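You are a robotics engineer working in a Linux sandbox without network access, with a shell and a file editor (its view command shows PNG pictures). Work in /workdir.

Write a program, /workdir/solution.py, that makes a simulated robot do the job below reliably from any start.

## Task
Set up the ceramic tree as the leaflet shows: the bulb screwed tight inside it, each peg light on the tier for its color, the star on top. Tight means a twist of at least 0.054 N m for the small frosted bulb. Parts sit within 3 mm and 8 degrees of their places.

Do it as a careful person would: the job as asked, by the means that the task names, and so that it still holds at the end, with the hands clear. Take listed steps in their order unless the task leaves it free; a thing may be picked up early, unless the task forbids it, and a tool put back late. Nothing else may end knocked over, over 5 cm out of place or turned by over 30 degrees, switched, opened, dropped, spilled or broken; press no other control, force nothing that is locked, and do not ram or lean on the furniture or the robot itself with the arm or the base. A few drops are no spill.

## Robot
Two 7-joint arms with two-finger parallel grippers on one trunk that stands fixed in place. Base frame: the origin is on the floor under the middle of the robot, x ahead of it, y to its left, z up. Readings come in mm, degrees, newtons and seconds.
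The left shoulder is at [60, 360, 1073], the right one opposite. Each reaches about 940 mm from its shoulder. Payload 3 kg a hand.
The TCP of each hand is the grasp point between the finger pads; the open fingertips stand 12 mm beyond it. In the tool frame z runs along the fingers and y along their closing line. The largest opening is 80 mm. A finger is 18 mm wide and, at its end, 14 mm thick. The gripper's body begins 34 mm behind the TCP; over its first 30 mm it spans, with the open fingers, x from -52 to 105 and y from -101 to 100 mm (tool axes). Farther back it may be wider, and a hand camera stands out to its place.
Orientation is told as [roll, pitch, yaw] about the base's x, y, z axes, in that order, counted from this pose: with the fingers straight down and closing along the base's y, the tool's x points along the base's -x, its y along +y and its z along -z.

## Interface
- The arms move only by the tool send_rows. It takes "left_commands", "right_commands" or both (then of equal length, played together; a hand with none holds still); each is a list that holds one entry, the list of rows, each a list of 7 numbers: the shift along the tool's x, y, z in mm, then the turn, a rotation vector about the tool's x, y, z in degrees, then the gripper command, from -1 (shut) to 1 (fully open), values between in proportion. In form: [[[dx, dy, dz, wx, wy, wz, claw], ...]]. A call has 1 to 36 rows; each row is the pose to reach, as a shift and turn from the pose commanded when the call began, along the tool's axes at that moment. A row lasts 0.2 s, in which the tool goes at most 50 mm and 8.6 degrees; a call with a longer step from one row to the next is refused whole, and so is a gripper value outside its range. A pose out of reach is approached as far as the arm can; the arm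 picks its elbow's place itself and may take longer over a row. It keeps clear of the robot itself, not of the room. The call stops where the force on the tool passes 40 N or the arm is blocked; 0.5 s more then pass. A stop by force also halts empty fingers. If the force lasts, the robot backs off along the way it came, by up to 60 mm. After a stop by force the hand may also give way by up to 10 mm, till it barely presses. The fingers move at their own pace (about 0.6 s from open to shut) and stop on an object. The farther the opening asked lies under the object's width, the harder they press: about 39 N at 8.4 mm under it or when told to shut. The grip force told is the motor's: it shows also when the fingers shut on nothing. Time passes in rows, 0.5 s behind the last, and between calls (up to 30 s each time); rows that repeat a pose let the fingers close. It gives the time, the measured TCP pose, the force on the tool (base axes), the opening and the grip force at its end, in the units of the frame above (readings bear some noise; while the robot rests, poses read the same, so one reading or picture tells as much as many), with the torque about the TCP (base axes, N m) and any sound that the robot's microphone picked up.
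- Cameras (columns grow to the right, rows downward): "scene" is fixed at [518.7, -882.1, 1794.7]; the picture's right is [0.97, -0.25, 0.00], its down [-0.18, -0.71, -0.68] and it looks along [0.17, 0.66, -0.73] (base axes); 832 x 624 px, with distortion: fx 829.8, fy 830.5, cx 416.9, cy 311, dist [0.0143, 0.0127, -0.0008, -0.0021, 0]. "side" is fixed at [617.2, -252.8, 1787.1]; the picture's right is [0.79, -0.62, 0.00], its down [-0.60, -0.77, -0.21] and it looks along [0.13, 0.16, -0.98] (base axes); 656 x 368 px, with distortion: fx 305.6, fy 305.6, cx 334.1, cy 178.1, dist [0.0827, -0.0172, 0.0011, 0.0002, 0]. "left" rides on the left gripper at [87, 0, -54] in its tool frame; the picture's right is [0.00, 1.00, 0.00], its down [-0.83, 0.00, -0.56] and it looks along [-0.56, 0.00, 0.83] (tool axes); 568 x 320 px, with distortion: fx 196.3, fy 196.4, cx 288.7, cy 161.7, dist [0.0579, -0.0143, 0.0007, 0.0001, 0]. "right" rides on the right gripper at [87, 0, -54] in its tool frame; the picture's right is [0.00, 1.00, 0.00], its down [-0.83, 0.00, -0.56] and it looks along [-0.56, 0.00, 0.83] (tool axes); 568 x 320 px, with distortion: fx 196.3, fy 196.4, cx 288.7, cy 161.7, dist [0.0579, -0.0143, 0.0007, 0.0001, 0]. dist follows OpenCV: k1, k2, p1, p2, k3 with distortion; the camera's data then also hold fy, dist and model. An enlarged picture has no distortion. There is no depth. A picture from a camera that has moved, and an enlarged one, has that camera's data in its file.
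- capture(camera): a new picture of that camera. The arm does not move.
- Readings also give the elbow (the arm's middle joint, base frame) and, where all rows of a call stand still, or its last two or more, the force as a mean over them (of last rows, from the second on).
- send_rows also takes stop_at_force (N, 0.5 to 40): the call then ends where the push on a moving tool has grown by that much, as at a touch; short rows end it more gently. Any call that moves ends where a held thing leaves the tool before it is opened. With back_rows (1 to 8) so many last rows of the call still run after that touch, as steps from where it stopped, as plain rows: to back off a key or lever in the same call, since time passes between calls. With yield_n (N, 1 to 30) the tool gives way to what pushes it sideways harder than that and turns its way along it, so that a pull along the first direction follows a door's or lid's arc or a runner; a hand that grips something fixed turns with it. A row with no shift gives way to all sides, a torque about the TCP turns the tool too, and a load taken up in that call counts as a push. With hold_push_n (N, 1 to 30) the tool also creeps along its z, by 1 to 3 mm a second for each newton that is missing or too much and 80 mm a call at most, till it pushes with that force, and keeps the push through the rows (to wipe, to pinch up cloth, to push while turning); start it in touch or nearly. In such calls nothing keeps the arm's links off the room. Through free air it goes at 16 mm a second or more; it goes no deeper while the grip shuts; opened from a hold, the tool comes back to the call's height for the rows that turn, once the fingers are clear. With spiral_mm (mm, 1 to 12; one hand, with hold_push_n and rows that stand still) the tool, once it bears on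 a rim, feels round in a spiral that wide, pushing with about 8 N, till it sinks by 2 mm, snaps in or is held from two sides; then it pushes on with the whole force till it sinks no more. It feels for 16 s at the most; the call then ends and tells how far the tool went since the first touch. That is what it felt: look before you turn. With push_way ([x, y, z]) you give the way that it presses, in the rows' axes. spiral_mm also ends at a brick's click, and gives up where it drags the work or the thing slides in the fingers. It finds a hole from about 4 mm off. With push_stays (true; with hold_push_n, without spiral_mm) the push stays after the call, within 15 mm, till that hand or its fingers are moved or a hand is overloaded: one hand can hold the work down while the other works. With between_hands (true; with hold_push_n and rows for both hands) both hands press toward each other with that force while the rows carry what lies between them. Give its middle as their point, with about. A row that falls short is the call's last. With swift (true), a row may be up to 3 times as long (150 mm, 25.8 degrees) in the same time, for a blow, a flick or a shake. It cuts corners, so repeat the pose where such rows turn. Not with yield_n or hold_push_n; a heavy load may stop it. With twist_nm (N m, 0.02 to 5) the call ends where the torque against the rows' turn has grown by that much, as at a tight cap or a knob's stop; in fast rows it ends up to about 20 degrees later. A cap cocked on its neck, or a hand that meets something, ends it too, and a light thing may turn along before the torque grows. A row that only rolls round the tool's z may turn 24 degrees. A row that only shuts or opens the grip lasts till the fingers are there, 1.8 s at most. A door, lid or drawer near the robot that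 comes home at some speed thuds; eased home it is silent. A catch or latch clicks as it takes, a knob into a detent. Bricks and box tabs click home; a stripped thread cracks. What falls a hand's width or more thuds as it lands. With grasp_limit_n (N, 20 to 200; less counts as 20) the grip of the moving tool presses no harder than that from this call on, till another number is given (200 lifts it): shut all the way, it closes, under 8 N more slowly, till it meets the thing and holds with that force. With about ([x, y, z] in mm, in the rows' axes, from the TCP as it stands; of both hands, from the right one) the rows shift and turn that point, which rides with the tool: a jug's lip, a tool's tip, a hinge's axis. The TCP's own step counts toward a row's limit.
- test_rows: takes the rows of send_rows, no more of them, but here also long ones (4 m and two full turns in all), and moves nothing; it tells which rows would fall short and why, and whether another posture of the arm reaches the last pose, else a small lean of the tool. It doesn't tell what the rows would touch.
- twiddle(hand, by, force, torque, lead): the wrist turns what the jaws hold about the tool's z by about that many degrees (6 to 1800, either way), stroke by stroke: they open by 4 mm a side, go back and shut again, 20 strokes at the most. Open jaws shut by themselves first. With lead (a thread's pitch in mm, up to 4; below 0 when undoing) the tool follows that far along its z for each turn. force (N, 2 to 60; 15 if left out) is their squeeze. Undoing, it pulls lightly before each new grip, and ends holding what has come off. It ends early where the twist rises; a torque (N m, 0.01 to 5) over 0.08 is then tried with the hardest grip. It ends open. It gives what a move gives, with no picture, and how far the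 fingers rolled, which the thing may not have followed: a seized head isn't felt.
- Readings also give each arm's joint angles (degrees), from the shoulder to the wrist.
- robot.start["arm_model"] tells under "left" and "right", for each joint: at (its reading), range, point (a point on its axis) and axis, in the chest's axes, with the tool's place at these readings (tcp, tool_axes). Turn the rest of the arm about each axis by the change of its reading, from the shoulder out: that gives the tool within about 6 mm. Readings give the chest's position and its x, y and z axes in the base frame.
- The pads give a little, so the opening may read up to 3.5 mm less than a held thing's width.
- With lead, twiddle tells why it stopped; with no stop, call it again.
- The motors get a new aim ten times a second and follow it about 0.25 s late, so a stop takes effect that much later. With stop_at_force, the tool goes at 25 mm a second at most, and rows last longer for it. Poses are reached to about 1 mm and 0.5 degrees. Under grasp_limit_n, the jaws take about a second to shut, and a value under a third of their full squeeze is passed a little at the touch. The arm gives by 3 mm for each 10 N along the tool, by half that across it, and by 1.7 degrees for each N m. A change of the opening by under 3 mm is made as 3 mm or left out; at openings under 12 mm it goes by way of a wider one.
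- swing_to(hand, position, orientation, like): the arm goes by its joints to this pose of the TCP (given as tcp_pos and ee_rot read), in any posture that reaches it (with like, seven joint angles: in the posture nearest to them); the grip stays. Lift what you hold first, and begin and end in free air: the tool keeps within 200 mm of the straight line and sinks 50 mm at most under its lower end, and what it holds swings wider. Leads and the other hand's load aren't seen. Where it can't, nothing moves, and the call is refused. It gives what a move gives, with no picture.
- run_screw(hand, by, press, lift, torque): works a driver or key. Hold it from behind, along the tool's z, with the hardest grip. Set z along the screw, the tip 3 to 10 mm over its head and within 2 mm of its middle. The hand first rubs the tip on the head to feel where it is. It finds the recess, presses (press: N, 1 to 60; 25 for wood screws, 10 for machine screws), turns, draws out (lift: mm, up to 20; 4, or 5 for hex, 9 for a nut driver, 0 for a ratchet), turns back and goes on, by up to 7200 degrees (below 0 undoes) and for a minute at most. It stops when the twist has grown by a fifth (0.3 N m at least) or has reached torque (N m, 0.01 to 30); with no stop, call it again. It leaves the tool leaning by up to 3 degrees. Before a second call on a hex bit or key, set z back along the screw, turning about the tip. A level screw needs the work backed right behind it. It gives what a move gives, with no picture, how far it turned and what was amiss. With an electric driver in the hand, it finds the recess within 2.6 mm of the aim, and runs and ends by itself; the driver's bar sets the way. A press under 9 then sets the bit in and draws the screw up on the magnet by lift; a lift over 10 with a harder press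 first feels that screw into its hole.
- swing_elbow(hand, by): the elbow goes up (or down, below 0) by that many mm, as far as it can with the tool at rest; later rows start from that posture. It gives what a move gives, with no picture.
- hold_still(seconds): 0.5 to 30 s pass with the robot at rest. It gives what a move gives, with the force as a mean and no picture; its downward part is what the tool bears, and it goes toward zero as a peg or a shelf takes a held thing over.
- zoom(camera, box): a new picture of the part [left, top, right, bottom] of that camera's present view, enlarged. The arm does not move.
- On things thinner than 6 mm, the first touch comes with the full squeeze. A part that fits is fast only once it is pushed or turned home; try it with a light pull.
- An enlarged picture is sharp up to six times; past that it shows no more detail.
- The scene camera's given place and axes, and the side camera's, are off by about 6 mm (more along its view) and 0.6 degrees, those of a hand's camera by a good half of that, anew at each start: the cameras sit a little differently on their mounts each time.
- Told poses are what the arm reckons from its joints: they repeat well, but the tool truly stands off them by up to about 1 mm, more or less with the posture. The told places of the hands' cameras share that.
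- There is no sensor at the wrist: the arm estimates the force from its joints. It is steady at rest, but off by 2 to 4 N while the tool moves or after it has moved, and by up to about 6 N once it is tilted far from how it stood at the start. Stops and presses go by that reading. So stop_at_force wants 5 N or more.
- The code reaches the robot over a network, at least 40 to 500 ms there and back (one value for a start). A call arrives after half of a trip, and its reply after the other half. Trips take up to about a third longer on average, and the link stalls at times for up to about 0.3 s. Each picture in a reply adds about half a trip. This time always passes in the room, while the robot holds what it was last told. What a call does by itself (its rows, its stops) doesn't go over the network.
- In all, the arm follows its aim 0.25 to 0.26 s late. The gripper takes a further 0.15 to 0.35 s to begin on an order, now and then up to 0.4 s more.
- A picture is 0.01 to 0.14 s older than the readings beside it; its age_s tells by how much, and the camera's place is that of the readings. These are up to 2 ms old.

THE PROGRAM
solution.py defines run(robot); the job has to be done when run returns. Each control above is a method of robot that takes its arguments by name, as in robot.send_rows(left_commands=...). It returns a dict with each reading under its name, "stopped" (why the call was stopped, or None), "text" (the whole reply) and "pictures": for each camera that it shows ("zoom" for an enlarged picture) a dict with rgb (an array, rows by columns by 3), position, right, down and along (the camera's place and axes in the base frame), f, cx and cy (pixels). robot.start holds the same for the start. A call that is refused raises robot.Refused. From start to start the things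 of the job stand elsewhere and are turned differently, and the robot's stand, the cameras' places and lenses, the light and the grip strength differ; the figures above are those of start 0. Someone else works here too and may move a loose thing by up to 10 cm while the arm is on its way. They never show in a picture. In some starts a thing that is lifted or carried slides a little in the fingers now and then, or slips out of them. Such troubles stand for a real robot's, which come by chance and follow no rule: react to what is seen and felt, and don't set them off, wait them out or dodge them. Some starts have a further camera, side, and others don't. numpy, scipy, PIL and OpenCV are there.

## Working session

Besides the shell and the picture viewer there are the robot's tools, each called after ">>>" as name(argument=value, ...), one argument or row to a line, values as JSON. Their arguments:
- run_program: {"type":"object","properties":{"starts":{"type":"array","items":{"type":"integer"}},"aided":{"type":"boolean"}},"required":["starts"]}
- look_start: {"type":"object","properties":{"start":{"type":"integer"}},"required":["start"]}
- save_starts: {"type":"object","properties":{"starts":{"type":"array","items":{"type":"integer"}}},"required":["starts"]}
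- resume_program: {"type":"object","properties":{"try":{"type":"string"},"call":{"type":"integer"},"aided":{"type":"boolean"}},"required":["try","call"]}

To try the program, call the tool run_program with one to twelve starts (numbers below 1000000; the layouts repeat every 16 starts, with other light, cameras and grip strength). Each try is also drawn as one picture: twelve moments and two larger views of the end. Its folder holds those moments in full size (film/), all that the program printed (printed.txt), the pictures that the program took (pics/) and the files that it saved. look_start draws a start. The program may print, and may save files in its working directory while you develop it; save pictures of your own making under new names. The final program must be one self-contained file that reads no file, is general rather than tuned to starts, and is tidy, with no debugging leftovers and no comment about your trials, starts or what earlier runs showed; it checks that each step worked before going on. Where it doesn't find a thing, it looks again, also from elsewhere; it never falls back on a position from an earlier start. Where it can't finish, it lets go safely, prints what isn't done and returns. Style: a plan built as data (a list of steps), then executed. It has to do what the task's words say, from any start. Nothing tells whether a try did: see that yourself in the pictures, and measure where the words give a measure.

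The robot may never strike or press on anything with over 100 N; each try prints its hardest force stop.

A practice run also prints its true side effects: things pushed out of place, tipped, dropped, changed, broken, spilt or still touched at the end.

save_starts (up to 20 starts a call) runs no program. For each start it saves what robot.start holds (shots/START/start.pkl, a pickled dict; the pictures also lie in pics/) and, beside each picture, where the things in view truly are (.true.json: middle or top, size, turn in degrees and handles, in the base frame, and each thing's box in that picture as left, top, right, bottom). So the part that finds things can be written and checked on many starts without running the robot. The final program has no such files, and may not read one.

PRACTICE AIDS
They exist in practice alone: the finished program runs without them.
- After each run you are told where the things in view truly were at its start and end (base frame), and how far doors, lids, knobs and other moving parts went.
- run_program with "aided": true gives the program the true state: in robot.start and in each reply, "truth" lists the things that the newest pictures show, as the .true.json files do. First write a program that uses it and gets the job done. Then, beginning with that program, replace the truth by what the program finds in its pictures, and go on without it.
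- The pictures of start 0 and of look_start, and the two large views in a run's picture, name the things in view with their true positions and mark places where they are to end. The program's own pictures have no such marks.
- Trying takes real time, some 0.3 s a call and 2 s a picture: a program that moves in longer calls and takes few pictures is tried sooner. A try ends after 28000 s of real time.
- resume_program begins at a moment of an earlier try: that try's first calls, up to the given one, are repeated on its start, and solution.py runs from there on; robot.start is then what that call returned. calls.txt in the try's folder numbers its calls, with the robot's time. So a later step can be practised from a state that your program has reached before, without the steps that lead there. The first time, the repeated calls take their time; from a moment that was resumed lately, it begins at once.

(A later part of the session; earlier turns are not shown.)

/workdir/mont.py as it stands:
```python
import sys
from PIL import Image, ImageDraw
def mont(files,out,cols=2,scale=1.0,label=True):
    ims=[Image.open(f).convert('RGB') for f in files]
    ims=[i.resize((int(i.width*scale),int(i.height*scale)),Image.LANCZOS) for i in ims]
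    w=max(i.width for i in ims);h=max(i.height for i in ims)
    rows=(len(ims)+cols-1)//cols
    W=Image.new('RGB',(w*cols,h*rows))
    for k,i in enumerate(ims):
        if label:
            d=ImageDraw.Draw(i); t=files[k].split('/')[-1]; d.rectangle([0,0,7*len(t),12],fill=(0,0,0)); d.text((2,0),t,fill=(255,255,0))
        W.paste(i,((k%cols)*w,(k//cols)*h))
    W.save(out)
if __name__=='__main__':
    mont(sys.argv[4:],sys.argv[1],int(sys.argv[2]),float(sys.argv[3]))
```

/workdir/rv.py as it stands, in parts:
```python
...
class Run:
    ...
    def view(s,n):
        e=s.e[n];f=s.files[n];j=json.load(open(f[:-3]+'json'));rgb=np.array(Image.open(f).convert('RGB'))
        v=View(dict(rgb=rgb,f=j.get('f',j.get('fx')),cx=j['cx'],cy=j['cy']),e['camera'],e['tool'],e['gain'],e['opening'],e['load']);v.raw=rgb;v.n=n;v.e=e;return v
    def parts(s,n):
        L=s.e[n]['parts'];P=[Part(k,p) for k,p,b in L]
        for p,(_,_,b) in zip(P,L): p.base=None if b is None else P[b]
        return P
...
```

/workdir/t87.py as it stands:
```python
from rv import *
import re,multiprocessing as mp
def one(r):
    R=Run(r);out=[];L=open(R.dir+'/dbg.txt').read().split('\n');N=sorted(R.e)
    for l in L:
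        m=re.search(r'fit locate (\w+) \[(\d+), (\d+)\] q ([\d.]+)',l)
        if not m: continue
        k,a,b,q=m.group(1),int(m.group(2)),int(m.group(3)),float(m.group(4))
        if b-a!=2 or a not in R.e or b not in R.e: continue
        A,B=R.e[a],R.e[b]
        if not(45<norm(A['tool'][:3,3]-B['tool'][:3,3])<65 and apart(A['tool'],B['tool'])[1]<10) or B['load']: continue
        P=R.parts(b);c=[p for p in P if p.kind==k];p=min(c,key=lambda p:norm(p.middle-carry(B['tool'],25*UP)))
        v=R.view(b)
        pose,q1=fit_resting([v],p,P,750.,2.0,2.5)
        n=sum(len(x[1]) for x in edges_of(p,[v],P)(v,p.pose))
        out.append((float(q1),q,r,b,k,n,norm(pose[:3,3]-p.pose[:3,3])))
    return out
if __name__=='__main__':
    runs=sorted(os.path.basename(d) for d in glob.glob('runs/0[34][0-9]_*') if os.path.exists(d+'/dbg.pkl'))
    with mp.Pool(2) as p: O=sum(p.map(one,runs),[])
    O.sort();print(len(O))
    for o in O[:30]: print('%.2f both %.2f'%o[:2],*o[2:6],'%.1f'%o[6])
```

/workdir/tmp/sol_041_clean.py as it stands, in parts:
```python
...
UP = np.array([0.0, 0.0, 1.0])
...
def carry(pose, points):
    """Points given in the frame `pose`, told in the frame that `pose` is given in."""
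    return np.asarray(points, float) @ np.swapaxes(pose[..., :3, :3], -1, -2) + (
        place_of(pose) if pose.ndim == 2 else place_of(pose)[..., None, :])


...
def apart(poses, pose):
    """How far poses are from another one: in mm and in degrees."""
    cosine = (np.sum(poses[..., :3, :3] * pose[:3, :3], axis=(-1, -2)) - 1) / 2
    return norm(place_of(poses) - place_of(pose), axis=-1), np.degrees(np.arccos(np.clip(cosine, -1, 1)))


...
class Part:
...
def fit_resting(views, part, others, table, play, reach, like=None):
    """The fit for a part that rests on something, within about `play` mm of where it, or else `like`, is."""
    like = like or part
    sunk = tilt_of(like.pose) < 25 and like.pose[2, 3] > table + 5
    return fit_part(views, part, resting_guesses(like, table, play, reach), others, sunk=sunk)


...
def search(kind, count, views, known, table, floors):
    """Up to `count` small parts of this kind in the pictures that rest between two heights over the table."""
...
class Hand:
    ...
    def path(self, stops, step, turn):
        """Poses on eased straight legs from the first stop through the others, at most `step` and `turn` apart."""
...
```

```bash
cd /workdir && sed -i "s/if os.path.exists(d+'\/dbg.pkl'))/if os.path.exists(d+'\/dbg.pkl') and d[5:8] not in ('034','035','036','031','032'))/; s/O.sort();/O=sorted(set(O));/" t87.py && OMP_NUM_THREADS=1 timeout 570 python3 t87.py; grep -B1 -A6 -E "WORLD white tree stand.*tcp dist" runs/033_start4013/dbg.txt | head -30 | cut -c1-170
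```

```text
841
0.01 both 0.50 033_start4001 65 stand 128 1.5
0.04 both 0.54 033_start4013 67 stand 105 1.6
0.09 both 0.51 039_start5013 66 bulb 162 11.1
0.14 both 0.49 033_start4004 51 stand 95 4.6
0.14 both 0.58 030_start3020 33 stand 125 1.5
0.56 both 0.60 030_start3013 68 red 120 1.5
0.60 both 0.58 040_start5023 199 red 174 1.1
0.61 both 0.66 040_start5023 426 blue 172 0.7
0.61 both 0.69 039_start5013 348 yellow 175 0.3
0.62 both 0.69 030_start3029 97 red 120 1.4
0.62 both 0.68 033_start4005 308 yellow 174 0.4
0.63 both 0.65 030_start3031 126 red 175 1.2
0.63 both 0.68 039_start5016 321 yellow 174 0.6
0.63 both 0.62 039_start5013 51 red 120 1.2
0.63 both 0.76 030_start3013 444 blue 175 0.1
0.64 both 0.69 033_start4015 475 blue 171 0.3
0.65 both 0.62 030_start3017 179 blue 171 0.7
0.65 both 0.63 030_start3017 179 blue 171 0.7
0.65 both 0.69 030_start3012 359 yellow 174 0.3
0.65 both 0.72 039_start5014 394 yellow 175 0.5
0.66 both 0.76 030_start3029 481 blue 174 0.5
0.66 both 0.71 030_start3026 329 yellow 174 0.7
0.67 both 0.70 030_start3023 443 blue 171 2.8
0.67 both 0.62 033_start4005 49 red 120 1.0
0.67 both 0.63 033_start4005 49 red 120 1.0
0.68 both 0.72 033_start4005 35 red 177 1.3
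0.68 both 0.66 030_start3012 339 yellow 175 0.8
0.69 both 0.71 033_start4015 378 yellow 175 0.5
0.69 both 0.72 033_start4003 309 yellow 175 0.9
0.69 both 0.71 040_start5023 330 yellow 86 0.5
[  65  139.8]   fit locate stand [65] q 0.93 moved [-1.6 -1.   0.6] turn [0.  0.  0.1] ERR [ 0.  -0.3 -0.2] tilt 0.0/0 yaw 0.3/0.0
[  66  142.2]   WORLD white tree stand [856.  62. 774.] -> [901.  34. 774.] tcp dist 81
[  66  142.2]      send_rows l [843.2  64.9 821.6] [  0.1 -30.1 -14.6] w 33.6 F [-0.3  0.6 -1.1] Tz -0.09 J [26 62 -7 70  4 18  6] E [ 349  230 1151]   
[  67  142.2]   fit locate stand [65, 67] q 0.54 moved [-0.1  0.   0.1] turn [ 0.  0. -0.] ERR [-45.1  27.7  -0.1] tilt 0.0/0 yaw 0.3/-1.0
[  67  142.2]   fit locate stand [65, 67] q 0.54 moved [-0.1  0.   0.1] turn [ 0.  0. -0.] ERR [-45.1  27.7  -0.1] tilt 0.0/0 yaw 0.3/-1.0
[  68  145.1]      send_rows l [855.3  61.8 802.3] [  0.  -30.2 -14.6] w 33.6 F [-0.1  0.9  4.7] Tz 0.03 J [25 67 -7 63  4 20  6] E [ 356  231 1121]   
[  69  146.2]      send_rows l [856.5  61.6 802.1] [ -0.4 -30.1 -15. ] w 33.6 F [-0.3  1.3  7.3] Tz 0.06 J [25 67 -6 63  4 20  5] E [ 357  233 1119]   
[  69  146.2]       miss [ 0.6 -0.1  2. ]
```

```bash
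cd /workdir && cat > t88.py <<'E'
from rv import *
import re,multiprocessing as mp
def one(r):
    R=Run(r);out=[];L=open(R.dir+'/dbg.txt').read().split('\n');N=sorted(R.e);seen=set()
    for l in L:
        m=re.search(r'fit locate (\w+) \[(\d+), (\d+)\] q ([\d.]+)',l)
        if not m: continue
        k,a,b,q=m.group(1),int(m.group(2)),int(m.group(3)),float(m.group(4))
        if a not in R.e or b not in R.e or b in seen: continue
        seen.add(b);A,B=R.e[a],R.e[b]
        if b-a==2 and (45<norm(A['tool'][:3,3]-B['tool'][:3,3])<65 and apart(A['tool'],B['tool'])[1]<10) and not B['load']: continue
        P=R.parts(b);c=[p for p in P if p.kind==k];p=min(c,key=lambda p:norm(p.middle-carry(B['tool'],80*UP)))
        V=[R.view(a),R.view(b)]
        pose,q2=fit_resting(V,p,P,750.,2.0,4)
        _,q1=fit_resting(V[-1:],p,P,750.,1.0,2.5,Part(k,pose))
        out.append((float(q1),q,q2,r,b,k,bool(B['load'])))
    return out
if __name__=='__main__':
    runs=sorted(os.path.basename(d) for d in glob.glob('runs/0[34][0-9]_*') if os.path.exists(d+'/dbg.pkl') and d[5:8] not in ('034','035','036','031','032'))
    with mp.Pool(2) as p: O=sum(p.map(one,runs),[])
    O.sort();print(len(O))
    for o in O[:30]: print('%.2f logged %.2f both %.2f'%o[:3],*o[3:])
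E
OMP_NUM_THREADS=1 timeout 570 python3 t88.py
```

```text
717
0.00 logged 0.00 both 0.00 039_start5015 27 bulb False
0.00 logged 0.44 both 0.44 030_start3024 38 blue False
0.00 logged 0.88 both 0.88 033_start4014 592 tree True
0.00 logged 0.91 both 0.91 033_start4005 413 tree True
0.00 logged 0.92 both 0.92 033_start4014 487 tree True
0.00 logged 0.94 both 0.94 033_start4005 474 tree True
0.00 logged 0.94 both 0.94 039_start5024 544 tree True
0.00 logged 0.94 both 0.94 030_start3013 472 tree True
0.00 logged 0.94 both 0.94 040_start5023 515 tree True
0.00 logged 0.95 both 0.95 039_start5014 512 tree True
0.00 logged 0.96 both 0.95 033_start4005 582 tree True
0.00 logged 0.96 both 0.96 033_start4008 485 tree True
0.00 logged 0.96 both 0.96 039_start5013 517 tree True
0.00 logged 0.99 both 0.99 033_start4000 413 tree True
0.01 logged 0.07 both 0.02 039_start5012 45 bulb False
0.06 logged 0.04 both 0.03 039_start5016 27 bulb False
0.07 logged 0.04 both 0.03 039_start5018 76 bulb False
0.09 logged 0.14 both 0.07 030_start3012 45 bulb False
0.10 logged 0.06 both 0.07 039_start5018 112 bulb False
0.11 logged 0.06 both 0.06 038_start5011 63 bulb False
0.12 logged 0.09 both 0.07 033_start4000 74 bulb False
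0.12 logged 0.04 both 0.06 039_start5024 75 bulb False
0.12 logged 0.77 both 0.76 039_start5024 335 tree True
0.13 logged 0.19 both 0.11 030_start3024 104 bulb False
0.21 logged 0.82 both 0.82 033_start4002 371 tree True
0.22 logged 0.87 both 0.85 040_start5023 293 tree True
0.47 logged 0.82 both 0.82 030_start3026 482 tree True
0.47 logged 0.84 both 0.84 039_start5013 497 tree True
0.48 logged 0.78 both 0.78 040_start5018 418 tree True
0.50 logged 0.88 both 0.88 030_start3024 617 tree True
```

```bash
cd /workdir && cmp solution.py tmp/sol_041_clean.py && echo same; wc -l solution.py src/*; grep -n "def reach_for" -A45 src/g_job.py
```

```text
same
  2361 solution.py
   290 src/a_geometry.py
   317 src/b_vision.py
   270 src/c_search.py
   215 src/d_arms.py
   241 src/e_plan.py
   417 src/f_scene.py
   611 src/g_job.py
  4722 total
208:    def reach_for(self, move):
209-        """Brings the open fingers round a part, looking twice on the way; gives up if the part is not as planned."""
210-        hand, part, planned, views = move.hand, move.part, move.take, []
211-        mark = part.base if part.kind == "bulb" and part.base else part
212-        hand.grip, hand.opening = move.grip, move.grip.opening
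213-        self.travel(hand, backed(planned, LOOKS[0]))
214-        for back, reach, speed in ((LOOKS[1], 5.0, 25), (0, 2.5, 8 if part.upright else 2)):
215-            views.append(self.look_at(hand, mark, 8))
216-            self.locate(mark, views, reach)
217-            if max(apart(move.take, planned)) > 8:
218-                return False
219-            hand.move(backed(move.take, back), speed=speed, exact=not back)
220-            if hand.miss(backed(move.take, back)) > 7:
221-                raise Trouble(f"something is in the way to the {part.kind} part")
222-        return True
223-
224-    def pick(self, move):
225-        """Shuts the fingers on the part that they stand round, and lifts it."""
226-        hand, part, grip = move.hand, move.part, move.grip
227-        hand.set_fingers(0, grasp_limit_n=HANDLING[part.kind].force)
228-        if not grip.width - 3.5 < hand.width < grip.width + 3 + abs(grip.skew) / 8:
229-            raise Trouble(f"the fingers missed the {part.kind} part")
230-        if part.upright:
231-            self.scene.gauge(part)
232-        hand.load, hand.source = part, (hand.tool, part.pose, lift_of(move))
233-        hand.grasp = inv(hand.tool) @ part.pose if grip.direct else inv(move.spin @ grip.tool)
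234-        hand.move(backed(hand.tool, rise=lift_of(move)), speed=10)
235-        part.past += (part.middle,)
236-        if part.base is not move.base:
237-            part.base = None
238-
239-    def bring_over(self, hand, goal, hover):
240-        """Carries the held part to where its goal is in sight."""
241-        self.travel(hand, first_aim(goal @ inv(hand.grasp), hand.load.kind, hover))
242-
243-    def hold_over(self, hand, goal, height, speed, lead_in=False, exact=False):
244-        """Brings the held part to this height above its goal."""
245-        over = backed(goal @ inv(hand.grasp), rise=height)
246-        if self.scene.space(hand.load).arm_gaps(hand, hand.grip, over[None])[0] < -3:
247-            raise Trouble(f"there is no room to set the {hand.load.kind} part down as it is held")
248-        way = [backed(over, *stop) for stop in LEAD_IN[::2] if lead_in and hand.load.kind not in BIG_PARTS]
249-        hand.move(*way[:1], over, speed=speed, exact=exact)
250-        if lead_in:
251-            hand.way_out = [over, *way]
252-
253-    def set_down(self, hand, goal, hover):
```

```bash
cd /workdir && cat src/g_job.py
```

```text
# ------------------------------------------------------------------------------------------------ the job

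# Where the left hand takes its overviews, as (x, y, z, pitch, yaw) from under its shoulder; the right one mirrors them.
# Each further round is gone through only if the rounds before it did not show all parts.
OVERVIEWS = [
    [(540, -30, 27, 0, 0), (540, -250, 27, 0, 0), (670, -160, 7, 12, 0)],
    [(480, 60, 27, 8, 0), (640, 80, 27, 0, -50), (660, -300, 17, -12, -35), (480, -140, 27, 8, 0)],
]
PATIENCE = 70       # how many acts may pass with no part gained; one that ends in trouble counts as five
TROUBLES = (Trouble, ValueError, IndexError, cv2.error)     # the last three come of pictures that show nothing usable


class Job:
    def __init__(self, robot):
        self.hands = [Hand(robot, name) for name in ("left", "right")]
        self.scene = Scene(self.hands)
        self.site = self.tree_origin = None
        self.calibrated = self.surveyed = self.tight = self.inspected = False

    # .......................................................................................... getting about

    def travel(self, hand, tool):
        load = load_balls(hand.load.kind, hand.grasp) if hand.load else None
        if self.scene.ground is None:
            stops = [tool]
        else:
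            stops = self.scene.space(hand.load).route(hand, hand.grip, hand.tool, tool, load)
        if stops is None:
            raise Trouble("there is no free way")
        hand.way_out = []
        hand.move(*stops, speed=HANDLING[hand.load.kind].speed if hand.load else 45)

    def go_home(self, hand):
        if not hand.at_home():
            self.travel(hand, hand.home)
            hand.ease_posture()

    def make_way_for(self, hand):
        for other in self.hands:
            if other is not hand:
                self.go_home(other)

    # .......................................................................................... seeing

    def calibrate(self):
        """Raises both hands over everything and finds how their cameras sit."""
        for hand in self.hands:
            hand.opening = 50
            hand.move(shifted(hand.tool, max(hand.home[2, 3] - hand.tool[2, 3], 0) * UP), hand.home)
            hand.ease_posture()
        for hand in self.hands:
            for tool in self.overviews(hand, OVERVIEWS[0] + OVERVIEWS[1]):
                hand.move(tool)
                if hand.calibrate():
                    break
            self.go_home(hand)
        self.calibrated = True

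    @staticmethod
    def overviews(hand, places):
        return [tool_frame(hand.shoulder + [x, y * hand.side, z], (0, pitch, yaw * hand.side))
                for x, y, z, pitch, yaw in places]

    def survey(self):
        """Finds all parts anew, and looks from more places while one is missing; a bulb may not show on the stand."""
        views = []
        for places in OVERVIEWS:
            for hand in self.hands:
                self.make_way_for(hand)
                for tool in self.overviews(hand, places):
                    self.travel(hand, tool)
                    views.append(hand.zoom(WIDE_WINDOW))
            if self.identify(views):
                break
        if self.scene.ground is None:
            raise Trouble("the stand and the tree are not in sight")
        if not any(part.kind == "bulb" for part in self.scene.parts):
            self.scene.parts.append(Part("bulb", self.scene.seats("bulb")[1][0]))
        self.surveyed = True

    def identify(self, views):
        """Brings the scene up to date with the overviews, and tells whether they show all parts."""
        scene = self.scene
        heights = np.arange(600, 900, 3) if scene.ground is None else scene.ground.height + np.arange(-3, 13, 3)
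        stand = search_stand(views, heights)
        if stand is None and scene.ground is None:
            return False
        table = stand.pose[2, 3] if scene.ground is None else scene.ground.height
        tree = search_tree(views, table + np.array([0, BOARD_LOW, TREE_SEAT]), [stand] if stand else [])
        if tree is None:
            return False
        self.renew(stand, tree, table)
        self.add_missing(views, table, 28)
        if scene.ground is None:
            lows = [part.lowest() for part in scene.parts if abs(part.lowest() - table) < 7]
            scene.ground = Ground(views, scene.parts, (table + np.median(lows)) / 2)
        else:
            self.add_missing(views, table, 230)
        scene.ground.update(views, scene.parts)
        scene.level(scene.ground.height)
        return len(scene.parts) == 2 + sum(COUNTS.values())

    def add_missing(self, views, table, highest):
        """Searches the pictures for the small parts that are not found yet, up to this height over the table."""
        parts = self.scene.parts
        for kind, count in COUNTS.items():
            parts += search(kind, count - sum(part.kind == kind for part in parts), views, parts, table, (-6, highest))

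    def renew(self, stand, tree, table):
        """Takes over new poses of the stand and the tree, with all that is set into them, and forgets the rest."""
        scene = self.scene
        scene.parts = [part for part in scene.parts if part.base or part.kind not in COUNTS] or [stand, tree]
        old_stand, old_tree = scene.one("stand"), scene.one("tree")
        if scene.riders(old_tree) and abs(wrapped(yaw_of(tree.pose) - yaw_of(old_tree.pose))) > 90:
            tree.pose = tree.pose @ frame(yaw=180)
        old_tree.base = old_stand if abs(tree.pose[2, 3] - table - TREE_SEAT) < 4.5 else None
        if old_tree.base:
            offset = (place_of(tree.pose) - place_of(old_stand.pose)) * [1, 1, 0]
            scene.set_pose(old_stand, shifted(old_stand.pose, offset))
        elif stand:
            scene.set_pose(old_stand, stand.pose)
        scene.set_pose(old_tree, tree.pose)

    def locate(self, part, views, reach, play=2.0):
        """Corrects a part's pose from close views, and searches round it if they don't show it there."""
        parts, table = self.scene.parts, self.scene.ground.height
        pose, agreed = fit_resting(views, part, parts, table, play, reach)
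        if agreed < 0.65 and (part.base is None or part.kind in BIG_PARTS):
            found = search_near(views, part, parts, table)
            other, more = fit_resting(views, part, parts, table, 2.0, 3.0, found) if found else (pose, 0)
            if more > max(agreed + 0.15, 0.78 * (part.kind in BIG_PARTS)):
                pose, agreed = other, more
        if agreed < 0.5:
            raise Trouble(f"the {part.kind} part is not where it was")
        self.scene.set_pose(part, pose)

    def check_load(self, hand, view):
        """Corrects how the held part lies in the fingers, if the picture tells that clearly."""
        part = Part(hand.load.kind, view.tool @ hand.grasp)
        pose, agreed = fit_part([view], part, held_guesses(part, view.tool), self.scene.riders(hand.load), held=True)
        if agreed > 0.5:
            hand.grasp = inv(view.tool) @ pose

    @staticmethod
    def look_at(hand, part, margin):
        pose = hand.tool @ hand.grasp if part is hand.load else part.pose
        return hand.look(carry(pose, part.shape.balls[:, :3]), margin)

    @staticmethod
    def look_at_seat(hand, seat):
        """A picture of the held part and of what lies round its seat."""
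        held = Part(hand.load.kind, hand.tool @ hand.grasp)
        return hand.look(np.vstack([carry(seat, ring(*HANDLING[held.kind].sight, 6)), *held.hulls()]), 6)

    def look_down_on(self, hand, seat):
        """A wide picture of what lies round a seat; a low camera, which sees the rims edge on, is swung up for it."""
        start, load = hand.tool, load_balls(hand.load.kind, hand.grasp)
        lack = elevation(axis_of(start @ hand.mount)) + 30
        tools = np.array([start @ frame(pitch=lack * share) for share in (0.33, 0.67, 1)])
        costs = self.scene.space(hand.load).cost(hand, hand.grip, tools, [(0, 0)], load)
        free = tools[np.maximum.accumulate(costs) < 2]
        swings = lack > 10 and len(free) and hand.can_follow(free)
        if swings:
            hand.move(free[-1], speed=20)
        view = hand.look(carry(seat, ring(*HANDLING[hand.load.kind].sight, 6)), 30)
        if swings:
            hand.move(start, speed=20)
        return view

    def look_round(self, part):
        """Close views of a small part from two sides."""
        views = []
        for hand, tool in self.scene.vantages(part):
            self.make_way_for(hand)
            self.travel(hand, tool)
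            views.append(self.look_at(hand, part, 20))
        return views

    def unexamined(self):
        return [part for part in self.scene.loose(*COUNTS)
                if not part.examined and (not part.upright or self.scene.seat_near(part) is not None)]

    def examine(self):
        """Finds out just how a loose part lies and what it hides, or whether it is in its seat after all."""
        scene, part = self.scene, self.unexamined()[0]
        views, seat = self.look_round(part), scene.seat_near(part)
        with scene.supposing([] if seat is None else [(part, seat)]):
            seated = seat is not None and (not views or self.sits_well(views, part))
        if seated:
            part.pose, part.base = seat, scene.seats(part.kind)[0]
        elif views:
            self.locate(part, views, 5.0, 3.0)
            scene.gauge(part)
            self.add_missing(views, scene.ground.height, 28)
            scene.level(scene.ground.height)
        part.examined = True

    def peek(self, hand, part, tools):
        """Corrects a part's pose from the first of these tool poses at which there is room."""
        costs = self.scene.space().cost(hand, hand.grip, np.array(tools), [(0, 0)])
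        self.travel(hand, tools[np.argmax(costs < costs.min() + 0.3)])
        self.locate(part, [self.look_at(hand, part, 8)], 5.0)

    # .......................................................................................... handling

    def reach_for(self, move):
        """Brings the open fingers round a part, looking twice on the way; gives up if the part is not as planned."""
        hand, part, planned, views = move.hand, move.part, move.take, []
        mark = part.base if part.kind == "bulb" and part.base else part
        hand.grip, hand.opening = move.grip, move.grip.opening
        self.travel(hand, backed(planned, LOOKS[0]))
        for back, reach, speed in ((LOOKS[1], 5.0, 25), (0, 2.5, 8 if part.upright else 2)):
            views.append(self.look_at(hand, mark, 8))
            self.locate(mark, views, reach)
            if max(apart(move.take, planned)) > 8:
                return False
            hand.move(backed(move.take, back), speed=speed, exact=not back)
            if hand.miss(backed(move.take, back)) > 7:
                raise Trouble(f"something is in the way to the {part.kind} part")
        return True

    def pick(self, move):
        """Shuts the fingers on the part that they stand round, and lifts it."""
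        hand, part, grip = move.hand, move.part, move.grip
        hand.set_fingers(0, grasp_limit_n=HANDLING[part.kind].force)
        if not grip.width - 3.5 < hand.width < grip.width + 3 + abs(grip.skew) / 8:
            raise Trouble(f"the fingers missed the {part.kind} part")
        if part.upright:
            self.scene.gauge(part)
        hand.load, hand.source = part, (hand.tool, part.pose, lift_of(move))
        hand.grasp = inv(hand.tool) @ part.pose if grip.direct else inv(move.spin @ grip.tool)
        hand.move(backed(hand.tool, rise=lift_of(move)), speed=10)
        part.past += (part.middle,)
        if part.base is not move.base:
            part.base = None

    def bring_over(self, hand, goal, hover):
        """Carries the held part to where its goal is in sight."""
        self.travel(hand, first_aim(goal @ inv(hand.grasp), hand.load.kind, hover))

    def hold_over(self, hand, goal, height, speed, lead_in=False, exact=False):
        """Brings the held part to this height above its goal."""
        over = backed(goal @ inv(hand.grasp), rise=height)
        if self.scene.space(hand.load).arm_gaps(hand, hand.grip, over[None])[0] < -3:
            raise Trouble(f"there is no room to set the {hand.load.kind} part down as it is held")
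        way = [backed(over, *stop) for stop in LEAD_IN[::2] if lead_in and hand.load.kind not in BIG_PARTS]
        hand.move(*way[:1], over, speed=speed, exact=exact)
        if lead_in:
            hand.way_out = [over, *way]

    def set_down(self, hand, goal, hover):
        """Sets the held part on the table, or the tree on its stand."""
        self.bring_over(hand, goal, hover)
        if hand.load.kind in BIG_PARTS:
            self.check_load(hand, self.look_at(hand, hand.load, 8))
        if hand.load.kind == "stand":
            goal = frame(place_of(goal), yaw=yaw_of(hand.tool @ hand.grasp))
        self.hold_over(hand, goal, hover, 20, lead_in=True, exact=True)
        self.hold_over(hand, goal, -0.3, 6 if hover > 20 else 3)
        if hand.miss(goal @ inv(hand.grasp)) > 4:
            raise Trouble(f"the {hand.load.kind} part did not go all the way down")
        self.let_go(hand, goal)

    def insert(self, hand, base, seat):
        """Aims the held part at its hole by sight, feels its way in, and lets it go; `seat` is in the base's frame."""
        hover, probe, drop = HANDLING[hand.load.kind].heights
        for nudge in (0, -1.8, 1.8, -3.5, 3.5):
            self.bring_over(hand, base.pose @ seat, hover)
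            self.check_load(hand, self.look_at(hand, hand.load, 8))
            overview = self.look_down_on(hand, base.pose @ seat)
            self.locate(base, [overview], 4.0, 1.5)
            self.hold_over(hand, base.pose @ seat, hover, 20, lead_in=True)
            view = self.look_at_seat(hand, base.pose @ seat)
            self.check_load(hand, view)
            self.locate(base, [overview, view], 2.5, 1.0)
            goal = shifted(base.pose @ seat, nudge * unit((place_of(hand.tool) - view.eye) * [1, 1, 0]))
            self.hold_over(hand, goal, hover, 10, exact=True)
            self.hold_over(hand, goal, probe, 3)
            if self.height_over(hand, base, seat) < probe + 2.7:
                self.hold_over(hand, goal, drop, 3)
                if hand.miss(goal @ inv(hand.grasp)) < drop + 3.8:
                    self.let_go(hand, base.pose @ seat)
                    return
            self.hold_over(hand, goal, hover, 5)
            hand.move(*hand.way_out, speed=20)
        raise Trouble(f"the {hand.load.kind} part does not go into its hole")

    def height_over(self, hand, base, seat):
        """How far the held part is above its seat, though it may have slid, and a peg may have tipped the tree."""
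        view = self.look_at_seat(hand, base.pose @ seat)
        held, base_pose = Part(hand.load.kind, view.tool @ hand.grasp), base.pose
< truncated lines 294-303 >
...TREAT), speed=20)

    def sits_well(self, views, part):
        """Whether the pictures show a part in its seat; the bulb may have been screwed in deeper."""
        lean = 0.6 if part.kind in BIG_PARTS else 3
        guesses = [Guess(shifted(part.pose, -sink * UP), (1, 1, 2, lean, lean, 2), 3.0)
                   for sink in ((0, 4, 8) if part.kind == "bulb" else (0,))]
        pose, agreed = fit_part(views, part, guesses, self.scene.parts, sunk=True)
        shift = Part(part.kind, pose).middle - part.middle
        return agreed > 0.5 and norm(shift[:2]) < 5.5 and shift[2] < 3.2 and tilt_of(inv(part.pose) @ pose) < 9

    def confirm(self, part):
        """Takes a closer look at a part that does not seem to be in its seat."""
        views = [] if part.kind in BIG_PARTS else self.look_round(part)
        if not (views and self.sits_well(views, part)):
            part.base = None
            raise Trouble(f"the {part.kind} part is not in its seat")

    def choose(self, moves):
        """The first of the moves that has a free way and that the arm can follow."""
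        for move in moves[:8]:
            self.make_way_for(move.hand)
            way = self.scene.way(move)
            if way and move.hand.can_follow(way):
                return move
        return None

    def transfer(self, moves):
        """Carries out the best of the moves, and tells whether there was one."""
        move = self.choose(moves)
        if move is None:
            return False
        hand, part = move.hand, move.part
        seat = inv(self.scene.footing(move.base)) @ move.goal @ inv(move.spin)
        if part.kind == "tree" and move.base and norm((part.middle - move.base.middle)[:2]) > 60:
            self.peek(hand, move.base, [backed(move.give, rise=rise) for rise in range(-100, 61, 40)])
        with hand.minding(move.take):
            if not self.reach_for(move):
                return True
            self.pick(move)
        with hand.minding(move.give):
            self.place(move, seat)
        return True

    def place(self, move, seat):
        """Sets the held part down at a pose that is given in its footing's frame, and sees how it rests."""
        hand, part, base = move.hand, move.part, move.base
        goal = self.scene.footing(base) @ seat
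        if base and part.kind != "tree":
            self.insert(hand, base, seat)
        else:
            self.set_down(hand, frame(place_of(part.pose), yaw=yaw_of(goal)) if part.base else goal, move.hover)
        part.base = base
        if part.upright:
            view = self.look_at(hand, part, 12 if base else 20)
            if base and not self.sits_well([view], part):
                self.confirm(part)
            if base is None or part.kind == "tree":
                self.locate(part, [view], 3.0)

    def park(self, part, avoid=(), limit=np.inf):
        return self.transfer([move for move in self.scene.parking_moves(part, self.site, avoid) if move.cost < limit])

    def unblock(self, part, places, possible, limit=np.inf):
        """Parks a small part that keeps something from being possible, and tells whether it did."""
        if possible():
            return False
        small = [other for other in self.scene.loose("bulb", *PEG_COLOURS) if other is not part]
        small.sort(key=lambda other: min(norm(other.middle - place) for place in places))
        for count in range(1, min(len(small), 6) + 1):
            with self.scene.supposing(without=small[:count]):
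                if not possible():
                    continue
            return any(self.park(other, places, limit) for other in reversed(small[:count]))
        return False

    def draw(self, moves):
        """Rolls or pulls a part along under the shut fingers, and tells whether there was a way to."""
        move = self.choose(moves)
        if move is None:
            return False
        hand, part, stroke = move.hand, move.part, place_of(move.give) - place_of(move.take)
        with hand.minding(move.take):
            if self.reach_for(move):
                poses = [shifted(hand.aim, share * stroke) for share in np.linspace(-0.25, 1, 16).clip(0)]
                hand.send(poses, hold_push_n=6, push_way=(-hand.aim[2, :3]).tolist())
                part.examined = False
                self.scene.set_pose(part, shifted(part.pose, stroke if part.upright else stroke / 2))
                hand.move(backed(hand.tool, rise=8), backed(hand.tool, LOOKS[0]), speed=10)
                self.locate(part, [self.look_at(hand, part, 30)], 5.0, 3.0)
        return True

    def recover(self):
        """Puts down what is held, frees the hands and has the table surveyed again."""
        self.surveyed = self.inspected = False
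        for hand in self.hands:
            if hand.load and hand.width > 3:
                with suppress(*TROUBLES):
                    self.put_back(hand)
            hand.load = None
            if not hand.at_home():
                with suppress(Trouble):
                    hand.set_fingers(max(hand.opening, hand.grip.opening))
                    if hand.tool[2, 3] < hand.home[2, 3] - 60:
                        hand.move(backed(hand.tool, 35), speed=15)

    def put_back(self, hand):
        """Sets the held part down gently at a free spot, or else where it came from."""
        places, (_, _, rise) = self.scene.resting_places(hand), hand.source
        with suppress(Trouble):
            hand.move(*hand.way_out or [hand.tool], speed=6)
        for tool in places:
            with suppress(Trouble):
                if hand.miss(backed(tool, rise=rise)) > 25:
                    self.travel(hand, backed(tool, rise=rise))
                hand.move(backed(tool, rise=rise), speed=6)
                hand.feel_to(tool)
                return

    # .......................................................................................... the steps

    def at_site(self):
        stand = self.scene.one("stand")
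        if self.scene.riders(stand):
            self.site = place_of(stand.pose).copy()
        return self.site is not None and norm((self.site - place_of(stand.pose))[:2]) < 15

    def mounted(self, kind):
        return sum(part.kind == kind and part.base is not None for part in self.scene.parts) == COUNTS.get(kind, 1)

    def bring_stand(self):
        """Clears a site within reach of both arms and sets the stand there."""
        scene, stand = self.scene, self.scene.one("stand")
        if self.site is None:
            self.site = scene.choose_site()
            return
        self.site[2] = scene.ground.height
        goals = frame(self.site) @ SPINS
        under = [part for part in scene.loose("bulb", *PEG_COLOURS)
                 if cdist(part.balls()[:, :2], self.site[None, :2]).min() < 80]
        if under:
            self.clear(under)
        elif not (self.free(scene.stranded(self.site)) or self.transfer(scene.moves(stand, goals))
                  or self.draw(scene.pulling_moves())
                  or self.unblock(stand, [stand.middle, self.site],
                                  lambda: scene.moves(stand, goals) or scene.pulling_moves())):
            self.site = None
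            raise Trouble("the stand can't be moved")

    def free(self, parts):
        """Parks one of these parts, or else one that is in their way, and tells whether it did; roomy ways go first."""
        def unblock(part, limit):
            return self.unblock(part, [part.middle], lambda: self.scene.can_hold(part, limit - 1), limit)

        return any(any(self.park(part, limit=limit) for part in parts) or any(unblock(part, limit) for part in parts)
                   for limit in (TIGHT + 1, np.inf))

    def clear(self, parts):
        """Gets one of these parts out of a tight place; if there is no other way, the tree is set aside for that."""
        if self.free(parts) or any(self.draw(self.scene.rolling_moves(part)) for part in parts):
            return
        moves = self.scene.unmounting_moves(parts, self.site, self.tree_origin) if self.mounted("tree") else []
        if not self.transfer(moves):
            raise Trouble(f"the {parts[0].kind} part can't be picked up")
        self.free(parts)

    def mount(self, kind):
        """Sets one more part of this kind into its seat, or makes that possible; tight moves come last."""
        scene = self.scene
        base, _ = scene.seats(kind)
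        parts = sorted(scene.loose(kind), key=lambda part: norm(part.middle - base.middle))
        if not parts:
            raise Trouble(f"no loose {kind} part is in sight")
        for tight in (False, True):
            if any(self.transfer(scene.seat_moves(part, tight)) for part in parts):
                return
            turned = scene.best_turn(parts, tight) if base.kind == "tree" else None
            if turned is not None and self.transfer(scene.moves(base, turned[None], base.base)):
                return
        if not any(self.unblock(part, [part.middle, base.middle], lambda: scene.seat_moves(part)) for part in parts):
            self.clear(parts)

    def mount_tree(self):
        self.tree_origin = place_of(self.scene.one("tree").pose)
        if not self.free(self.scene.stranded(self.site)):
            self.mount("tree")

    def screw_bulb(self):
        """Runs the bulb in, then tightens it with a push that keeps the stand from turning along."""
        stand, bulb = self.scene.one("stand"), self.scene.one("bulb")
        moves = self.scene.screw_moves()
        if not moves:
            raise Trouble("there is no room to turn the bulb")
        hand = moves[0].hand
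        self.make_way_for(hand)
        with hand.minding(moves[0].take):
            if not self.reach_for(moves[0]):
                return
            start, excess = moves[0].take, bulb.pose[2, 3] - stand.pose[2, 3] - BULB_HOME
            left = min(excess + 1.5, BULB_LOOSE - BULB_HOME) / BULB_LEAD * 360
            for _ in range(3):
                if left > 100:
                    reply = hand.act("twiddle", hand=hand.name, by=float(left), force=12, lead=BULB_LEAD)
                    left -= abs(reply["fingers rolled"])
                    hand.move(shifted(start, (place_of(hand.tool) - place_of(start)) * UP), exact=True)
            tight = any(self.tighten(hand, backed(start, -excess)) > 1.3 * BULB_TWIST for _ in range(6))
            self.scene.set_pose(bulb, stand.pose @ frame(BULB_HOME * UP))
            hand.move(backed(hand.tool, LOOKS[0]), speed=25)
            self.locate(stand, [self.look_at(hand, stand, 15)], 4.0)
            if self.bulb_excess() > 3 or not tight:
                raise Trouble("the bulb is not tight yet")
        self.tight = True

    def bulb_excess(self):
        """How far the bulb stands out of the socket, as seen from the side."""
        stand, bulb = self.scene.one("stand"), self.scene.one("bulb")
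        guesses = [Guess(shifted(bulb.pose, rise * UP), (1.5, 1.5, 2, 0, 0, 0), 3.0) for rise in (0, 4, 8)]
        pose, agreed = fit_part(self.look_round(bulb), bulb, guesses, self.scene.parts, sunk=True)
        if agreed < 0.4:
            bulb.base = None
            raise Trouble("the bulb is not in the socket")
        bulb.pose = frame([*place_of(stand.pose)[:2], pose[2, 3]])
        return pose[2, 3] - self.scene.ground.height - BULB_HOME

    @staticmethod
    def tighten(hand, start):
        """Turns the bulb on, at most till the lightly shut fingers slip, and gives the twist that they had on it."""
        hand.move(start, exact=True)
        hand.set_fingers(0, grasp_limit_n=22)
        hand.send([hand.aim @ frame(yaw=turn) for turn in range(5, 121, 5)], hold_push_n=7)
        twist = hand.reading("ft_torque")[2]
        hand.set_fingers(SCREW_GRIP.opening)
        return twist - hand.reading("ft_torque")[2]

    def inspect(self):
        """Looks the finished tree over from both sides."""
        scene, views = self.scene, []
        tree = scene.one("tree")
        for hand in self.hands:
            self.make_way_for(hand)
            for x, y, yaw in ((-60, 0, 0), (0, 90, -70)):
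                tool = tool_frame(place_of(tree.pose) + [x, y * hand.side, 320], (0, 0, yaw * hand.side))
                if np.isfinite(hand.strain(tool)):
                    self.travel(hand, tool)
                    views.append(hand.look(np.vstack(hulls_of([tree, *scene.riders(tree)])), 10))
        doubtful = []
        for view in views:
            self.locate(tree, [view], 5.0)
            doubtful.append({part for part in scene.riders(tree) if not self.sits_well([view], part)})
        for part in set.intersection(*doubtful) if doubtful else ():
            self.confirm(part)
        self.inspected = True

    def hands_clear(self):
        return all(hand.at_home() for hand in self.hands)

    def clear_hands(self):
        for hand in self.hands:
            self.go_home(hand)

    def progress(self):
        return self.tight + sum(part.base is not None for part in self.scene.parts)


@dataclass
class Step:
    name: str
    done: callable
    act: callable
    asked: bool = True      # whether the task asks for it, or it only serves the other steps


def plan_for(job):
    """The steps in the leaflet's order.  An act does one piece of its step; the first step not done comes next."""
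    def mounting(name, kind):
        return Step(name, lambda: job.mounted(kind), lambda: job.mount(kind))

    return [
        Step("calibrate the hand cameras", lambda: job.calibrated, job.calibrate, False),
        Step("find the parts", lambda: job.surveyed, job.survey, False),
        Step("look closely at the parts that lie", lambda: not job.unexamined(), job.examine, False),
        Step("set the stand within reach", job.at_site, job.bring_stand, False),
        mounting("set the bulb into the socket", "bulb"),
        Step("screw the bulb tight", lambda: job.tight, job.screw_bulb),
        Step("set the tree on the stand", lambda: job.mounted("tree"), job.mount_tree),
        *[mounting(f"set the {colour} pegs into their tier", colour) for colour in PEG_COLOURS],
        mounting("set the star on top", "star"),
        Step("look the tree over", lambda: job.inspected, job.inspect),
        Step("take the hands away", job.hands_clear, job.clear_hands),
    ]


def run(robot):
    job = Job(robot)
    plan, progress, patience = plan_for(job), 0, PATIENCE
    while patience > 0 and (step := next((step for step in plan if not step.done()), None)):
        try:
            step.act()
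            patience -= 1
        except TROUBLES as trouble:
            print(f"Could not {step.name}: {trouble}.")
            patience -= 5
            job.recover()
        if job.progress() > progress:
            progress, patience = job.progress(), PATIENCE
    with suppress(*TROUBLES):
        job.clear_hands()
    left = [step.name for step in plan if step.asked and not step.done()]
    print(f"Not done: {'; '.join(left)}." if left else "The tree is set up.")
```

```bash
cd /workdir && cp -r src src_041 2>/dev/null; grep -n "def fit_resting" -A22 src/c_search.py src/b_vision.py; grep -n "locate" mock.py; cat mk.sh; cat ed.py
```

```text
src/b_vision.py:292:def fit_resting(views, part, others, table, play, reach, like=None):
src/b_vision.py-293-    """The fit for a part that rests on something, within about `play` mm of where it, or else `like`, is."""
src/b_vision.py-294-    like = like or part
src/b_vision.py-295-    sunk = tilt_of(like.pose) < 25 and like.pose[2, 3] > table + 5
src/b_vision.py-296-    return fit_part(views, part, resting_guesses(like, table, play, reach), others, sunk=sunk)
src/b_vision.py-297-
src/b_vision.py-298-
src/b_vision.py-299-def best_shift(views, edges, pose, offsets, gap):
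src/b_vision.py-300-    """Of the given shifts of a pose, the one whose edges meet the most contrast: (score, shifted pose)."""
src/b_vision.py-301-    score = np.zeros(len(offsets))
src/b_vision.py-302-    for view in views:
src/b_vision.py-303-        for colour, points, normals in edges(view, pose):
src/b_vision.py-304-            pixels, image = view.project(points + offsets[:, None]), view.contrast(colour)
src/b_vision.py-305-            step = normals * gap * view.scale(points)[:, None]
src/b_vision.py-306-            fall = view.sample(image, pixels - step) - view.sample(image, pixels + step)
src/b_vision.py-307-            score += np.tanh(np.nan_to_num(fall) / 0.6).sum(1)
src/b_vision.py-308-    return score.max(), shifted(pose, offsets[np.argmax(score)])
src/b_vision.py-309-
src/b_vision.py-310-
src/b_vision.py-311-def true_mount(view):
src/b_vision.py-312-    """The camera's pose on the tool, from where the picture shows the finger pads, and how well they agree."""
src/b_vision.py-313-    sight = unit(place_of(view.tool) - view.eye)
src/b_vision.py-314-    axes = np.array([view.tool[:3, 1], np.cross(sight, view.tool[:3, 1]), sight])
44:    Job.identify=identify;Job.locate=lambda *a,**k:None;Job.check_load=lambda *a:None
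#!/bin/bash
cd /workdir; if [ "$1" = clean ]; then cat src/*.py > solution.py; else cat src/*.py dbg.py > solution.py; fi; wc -l solution.py
def sub(f,a,b):
    f='src/'+[x for x in __import__('os').listdir('src') if x.startswith(f)][0]
    s=open(f).read();assert s.count(a)==1,(f,s.count(a),a);open(f,'w').write(s.replace(a,b))
def cut(f,a,b,new):
    f='src/'+[x for x in __import__('os').listdir('src') if x.startswith(f)][0]
    s=open(f).read();assert s.count(a)==1,(f,s.count(a),a);i=s.index(a);j=s.index(b,i+1) if b else len(s);open(f,'w').write(s[:i]+new+s[j:])
```

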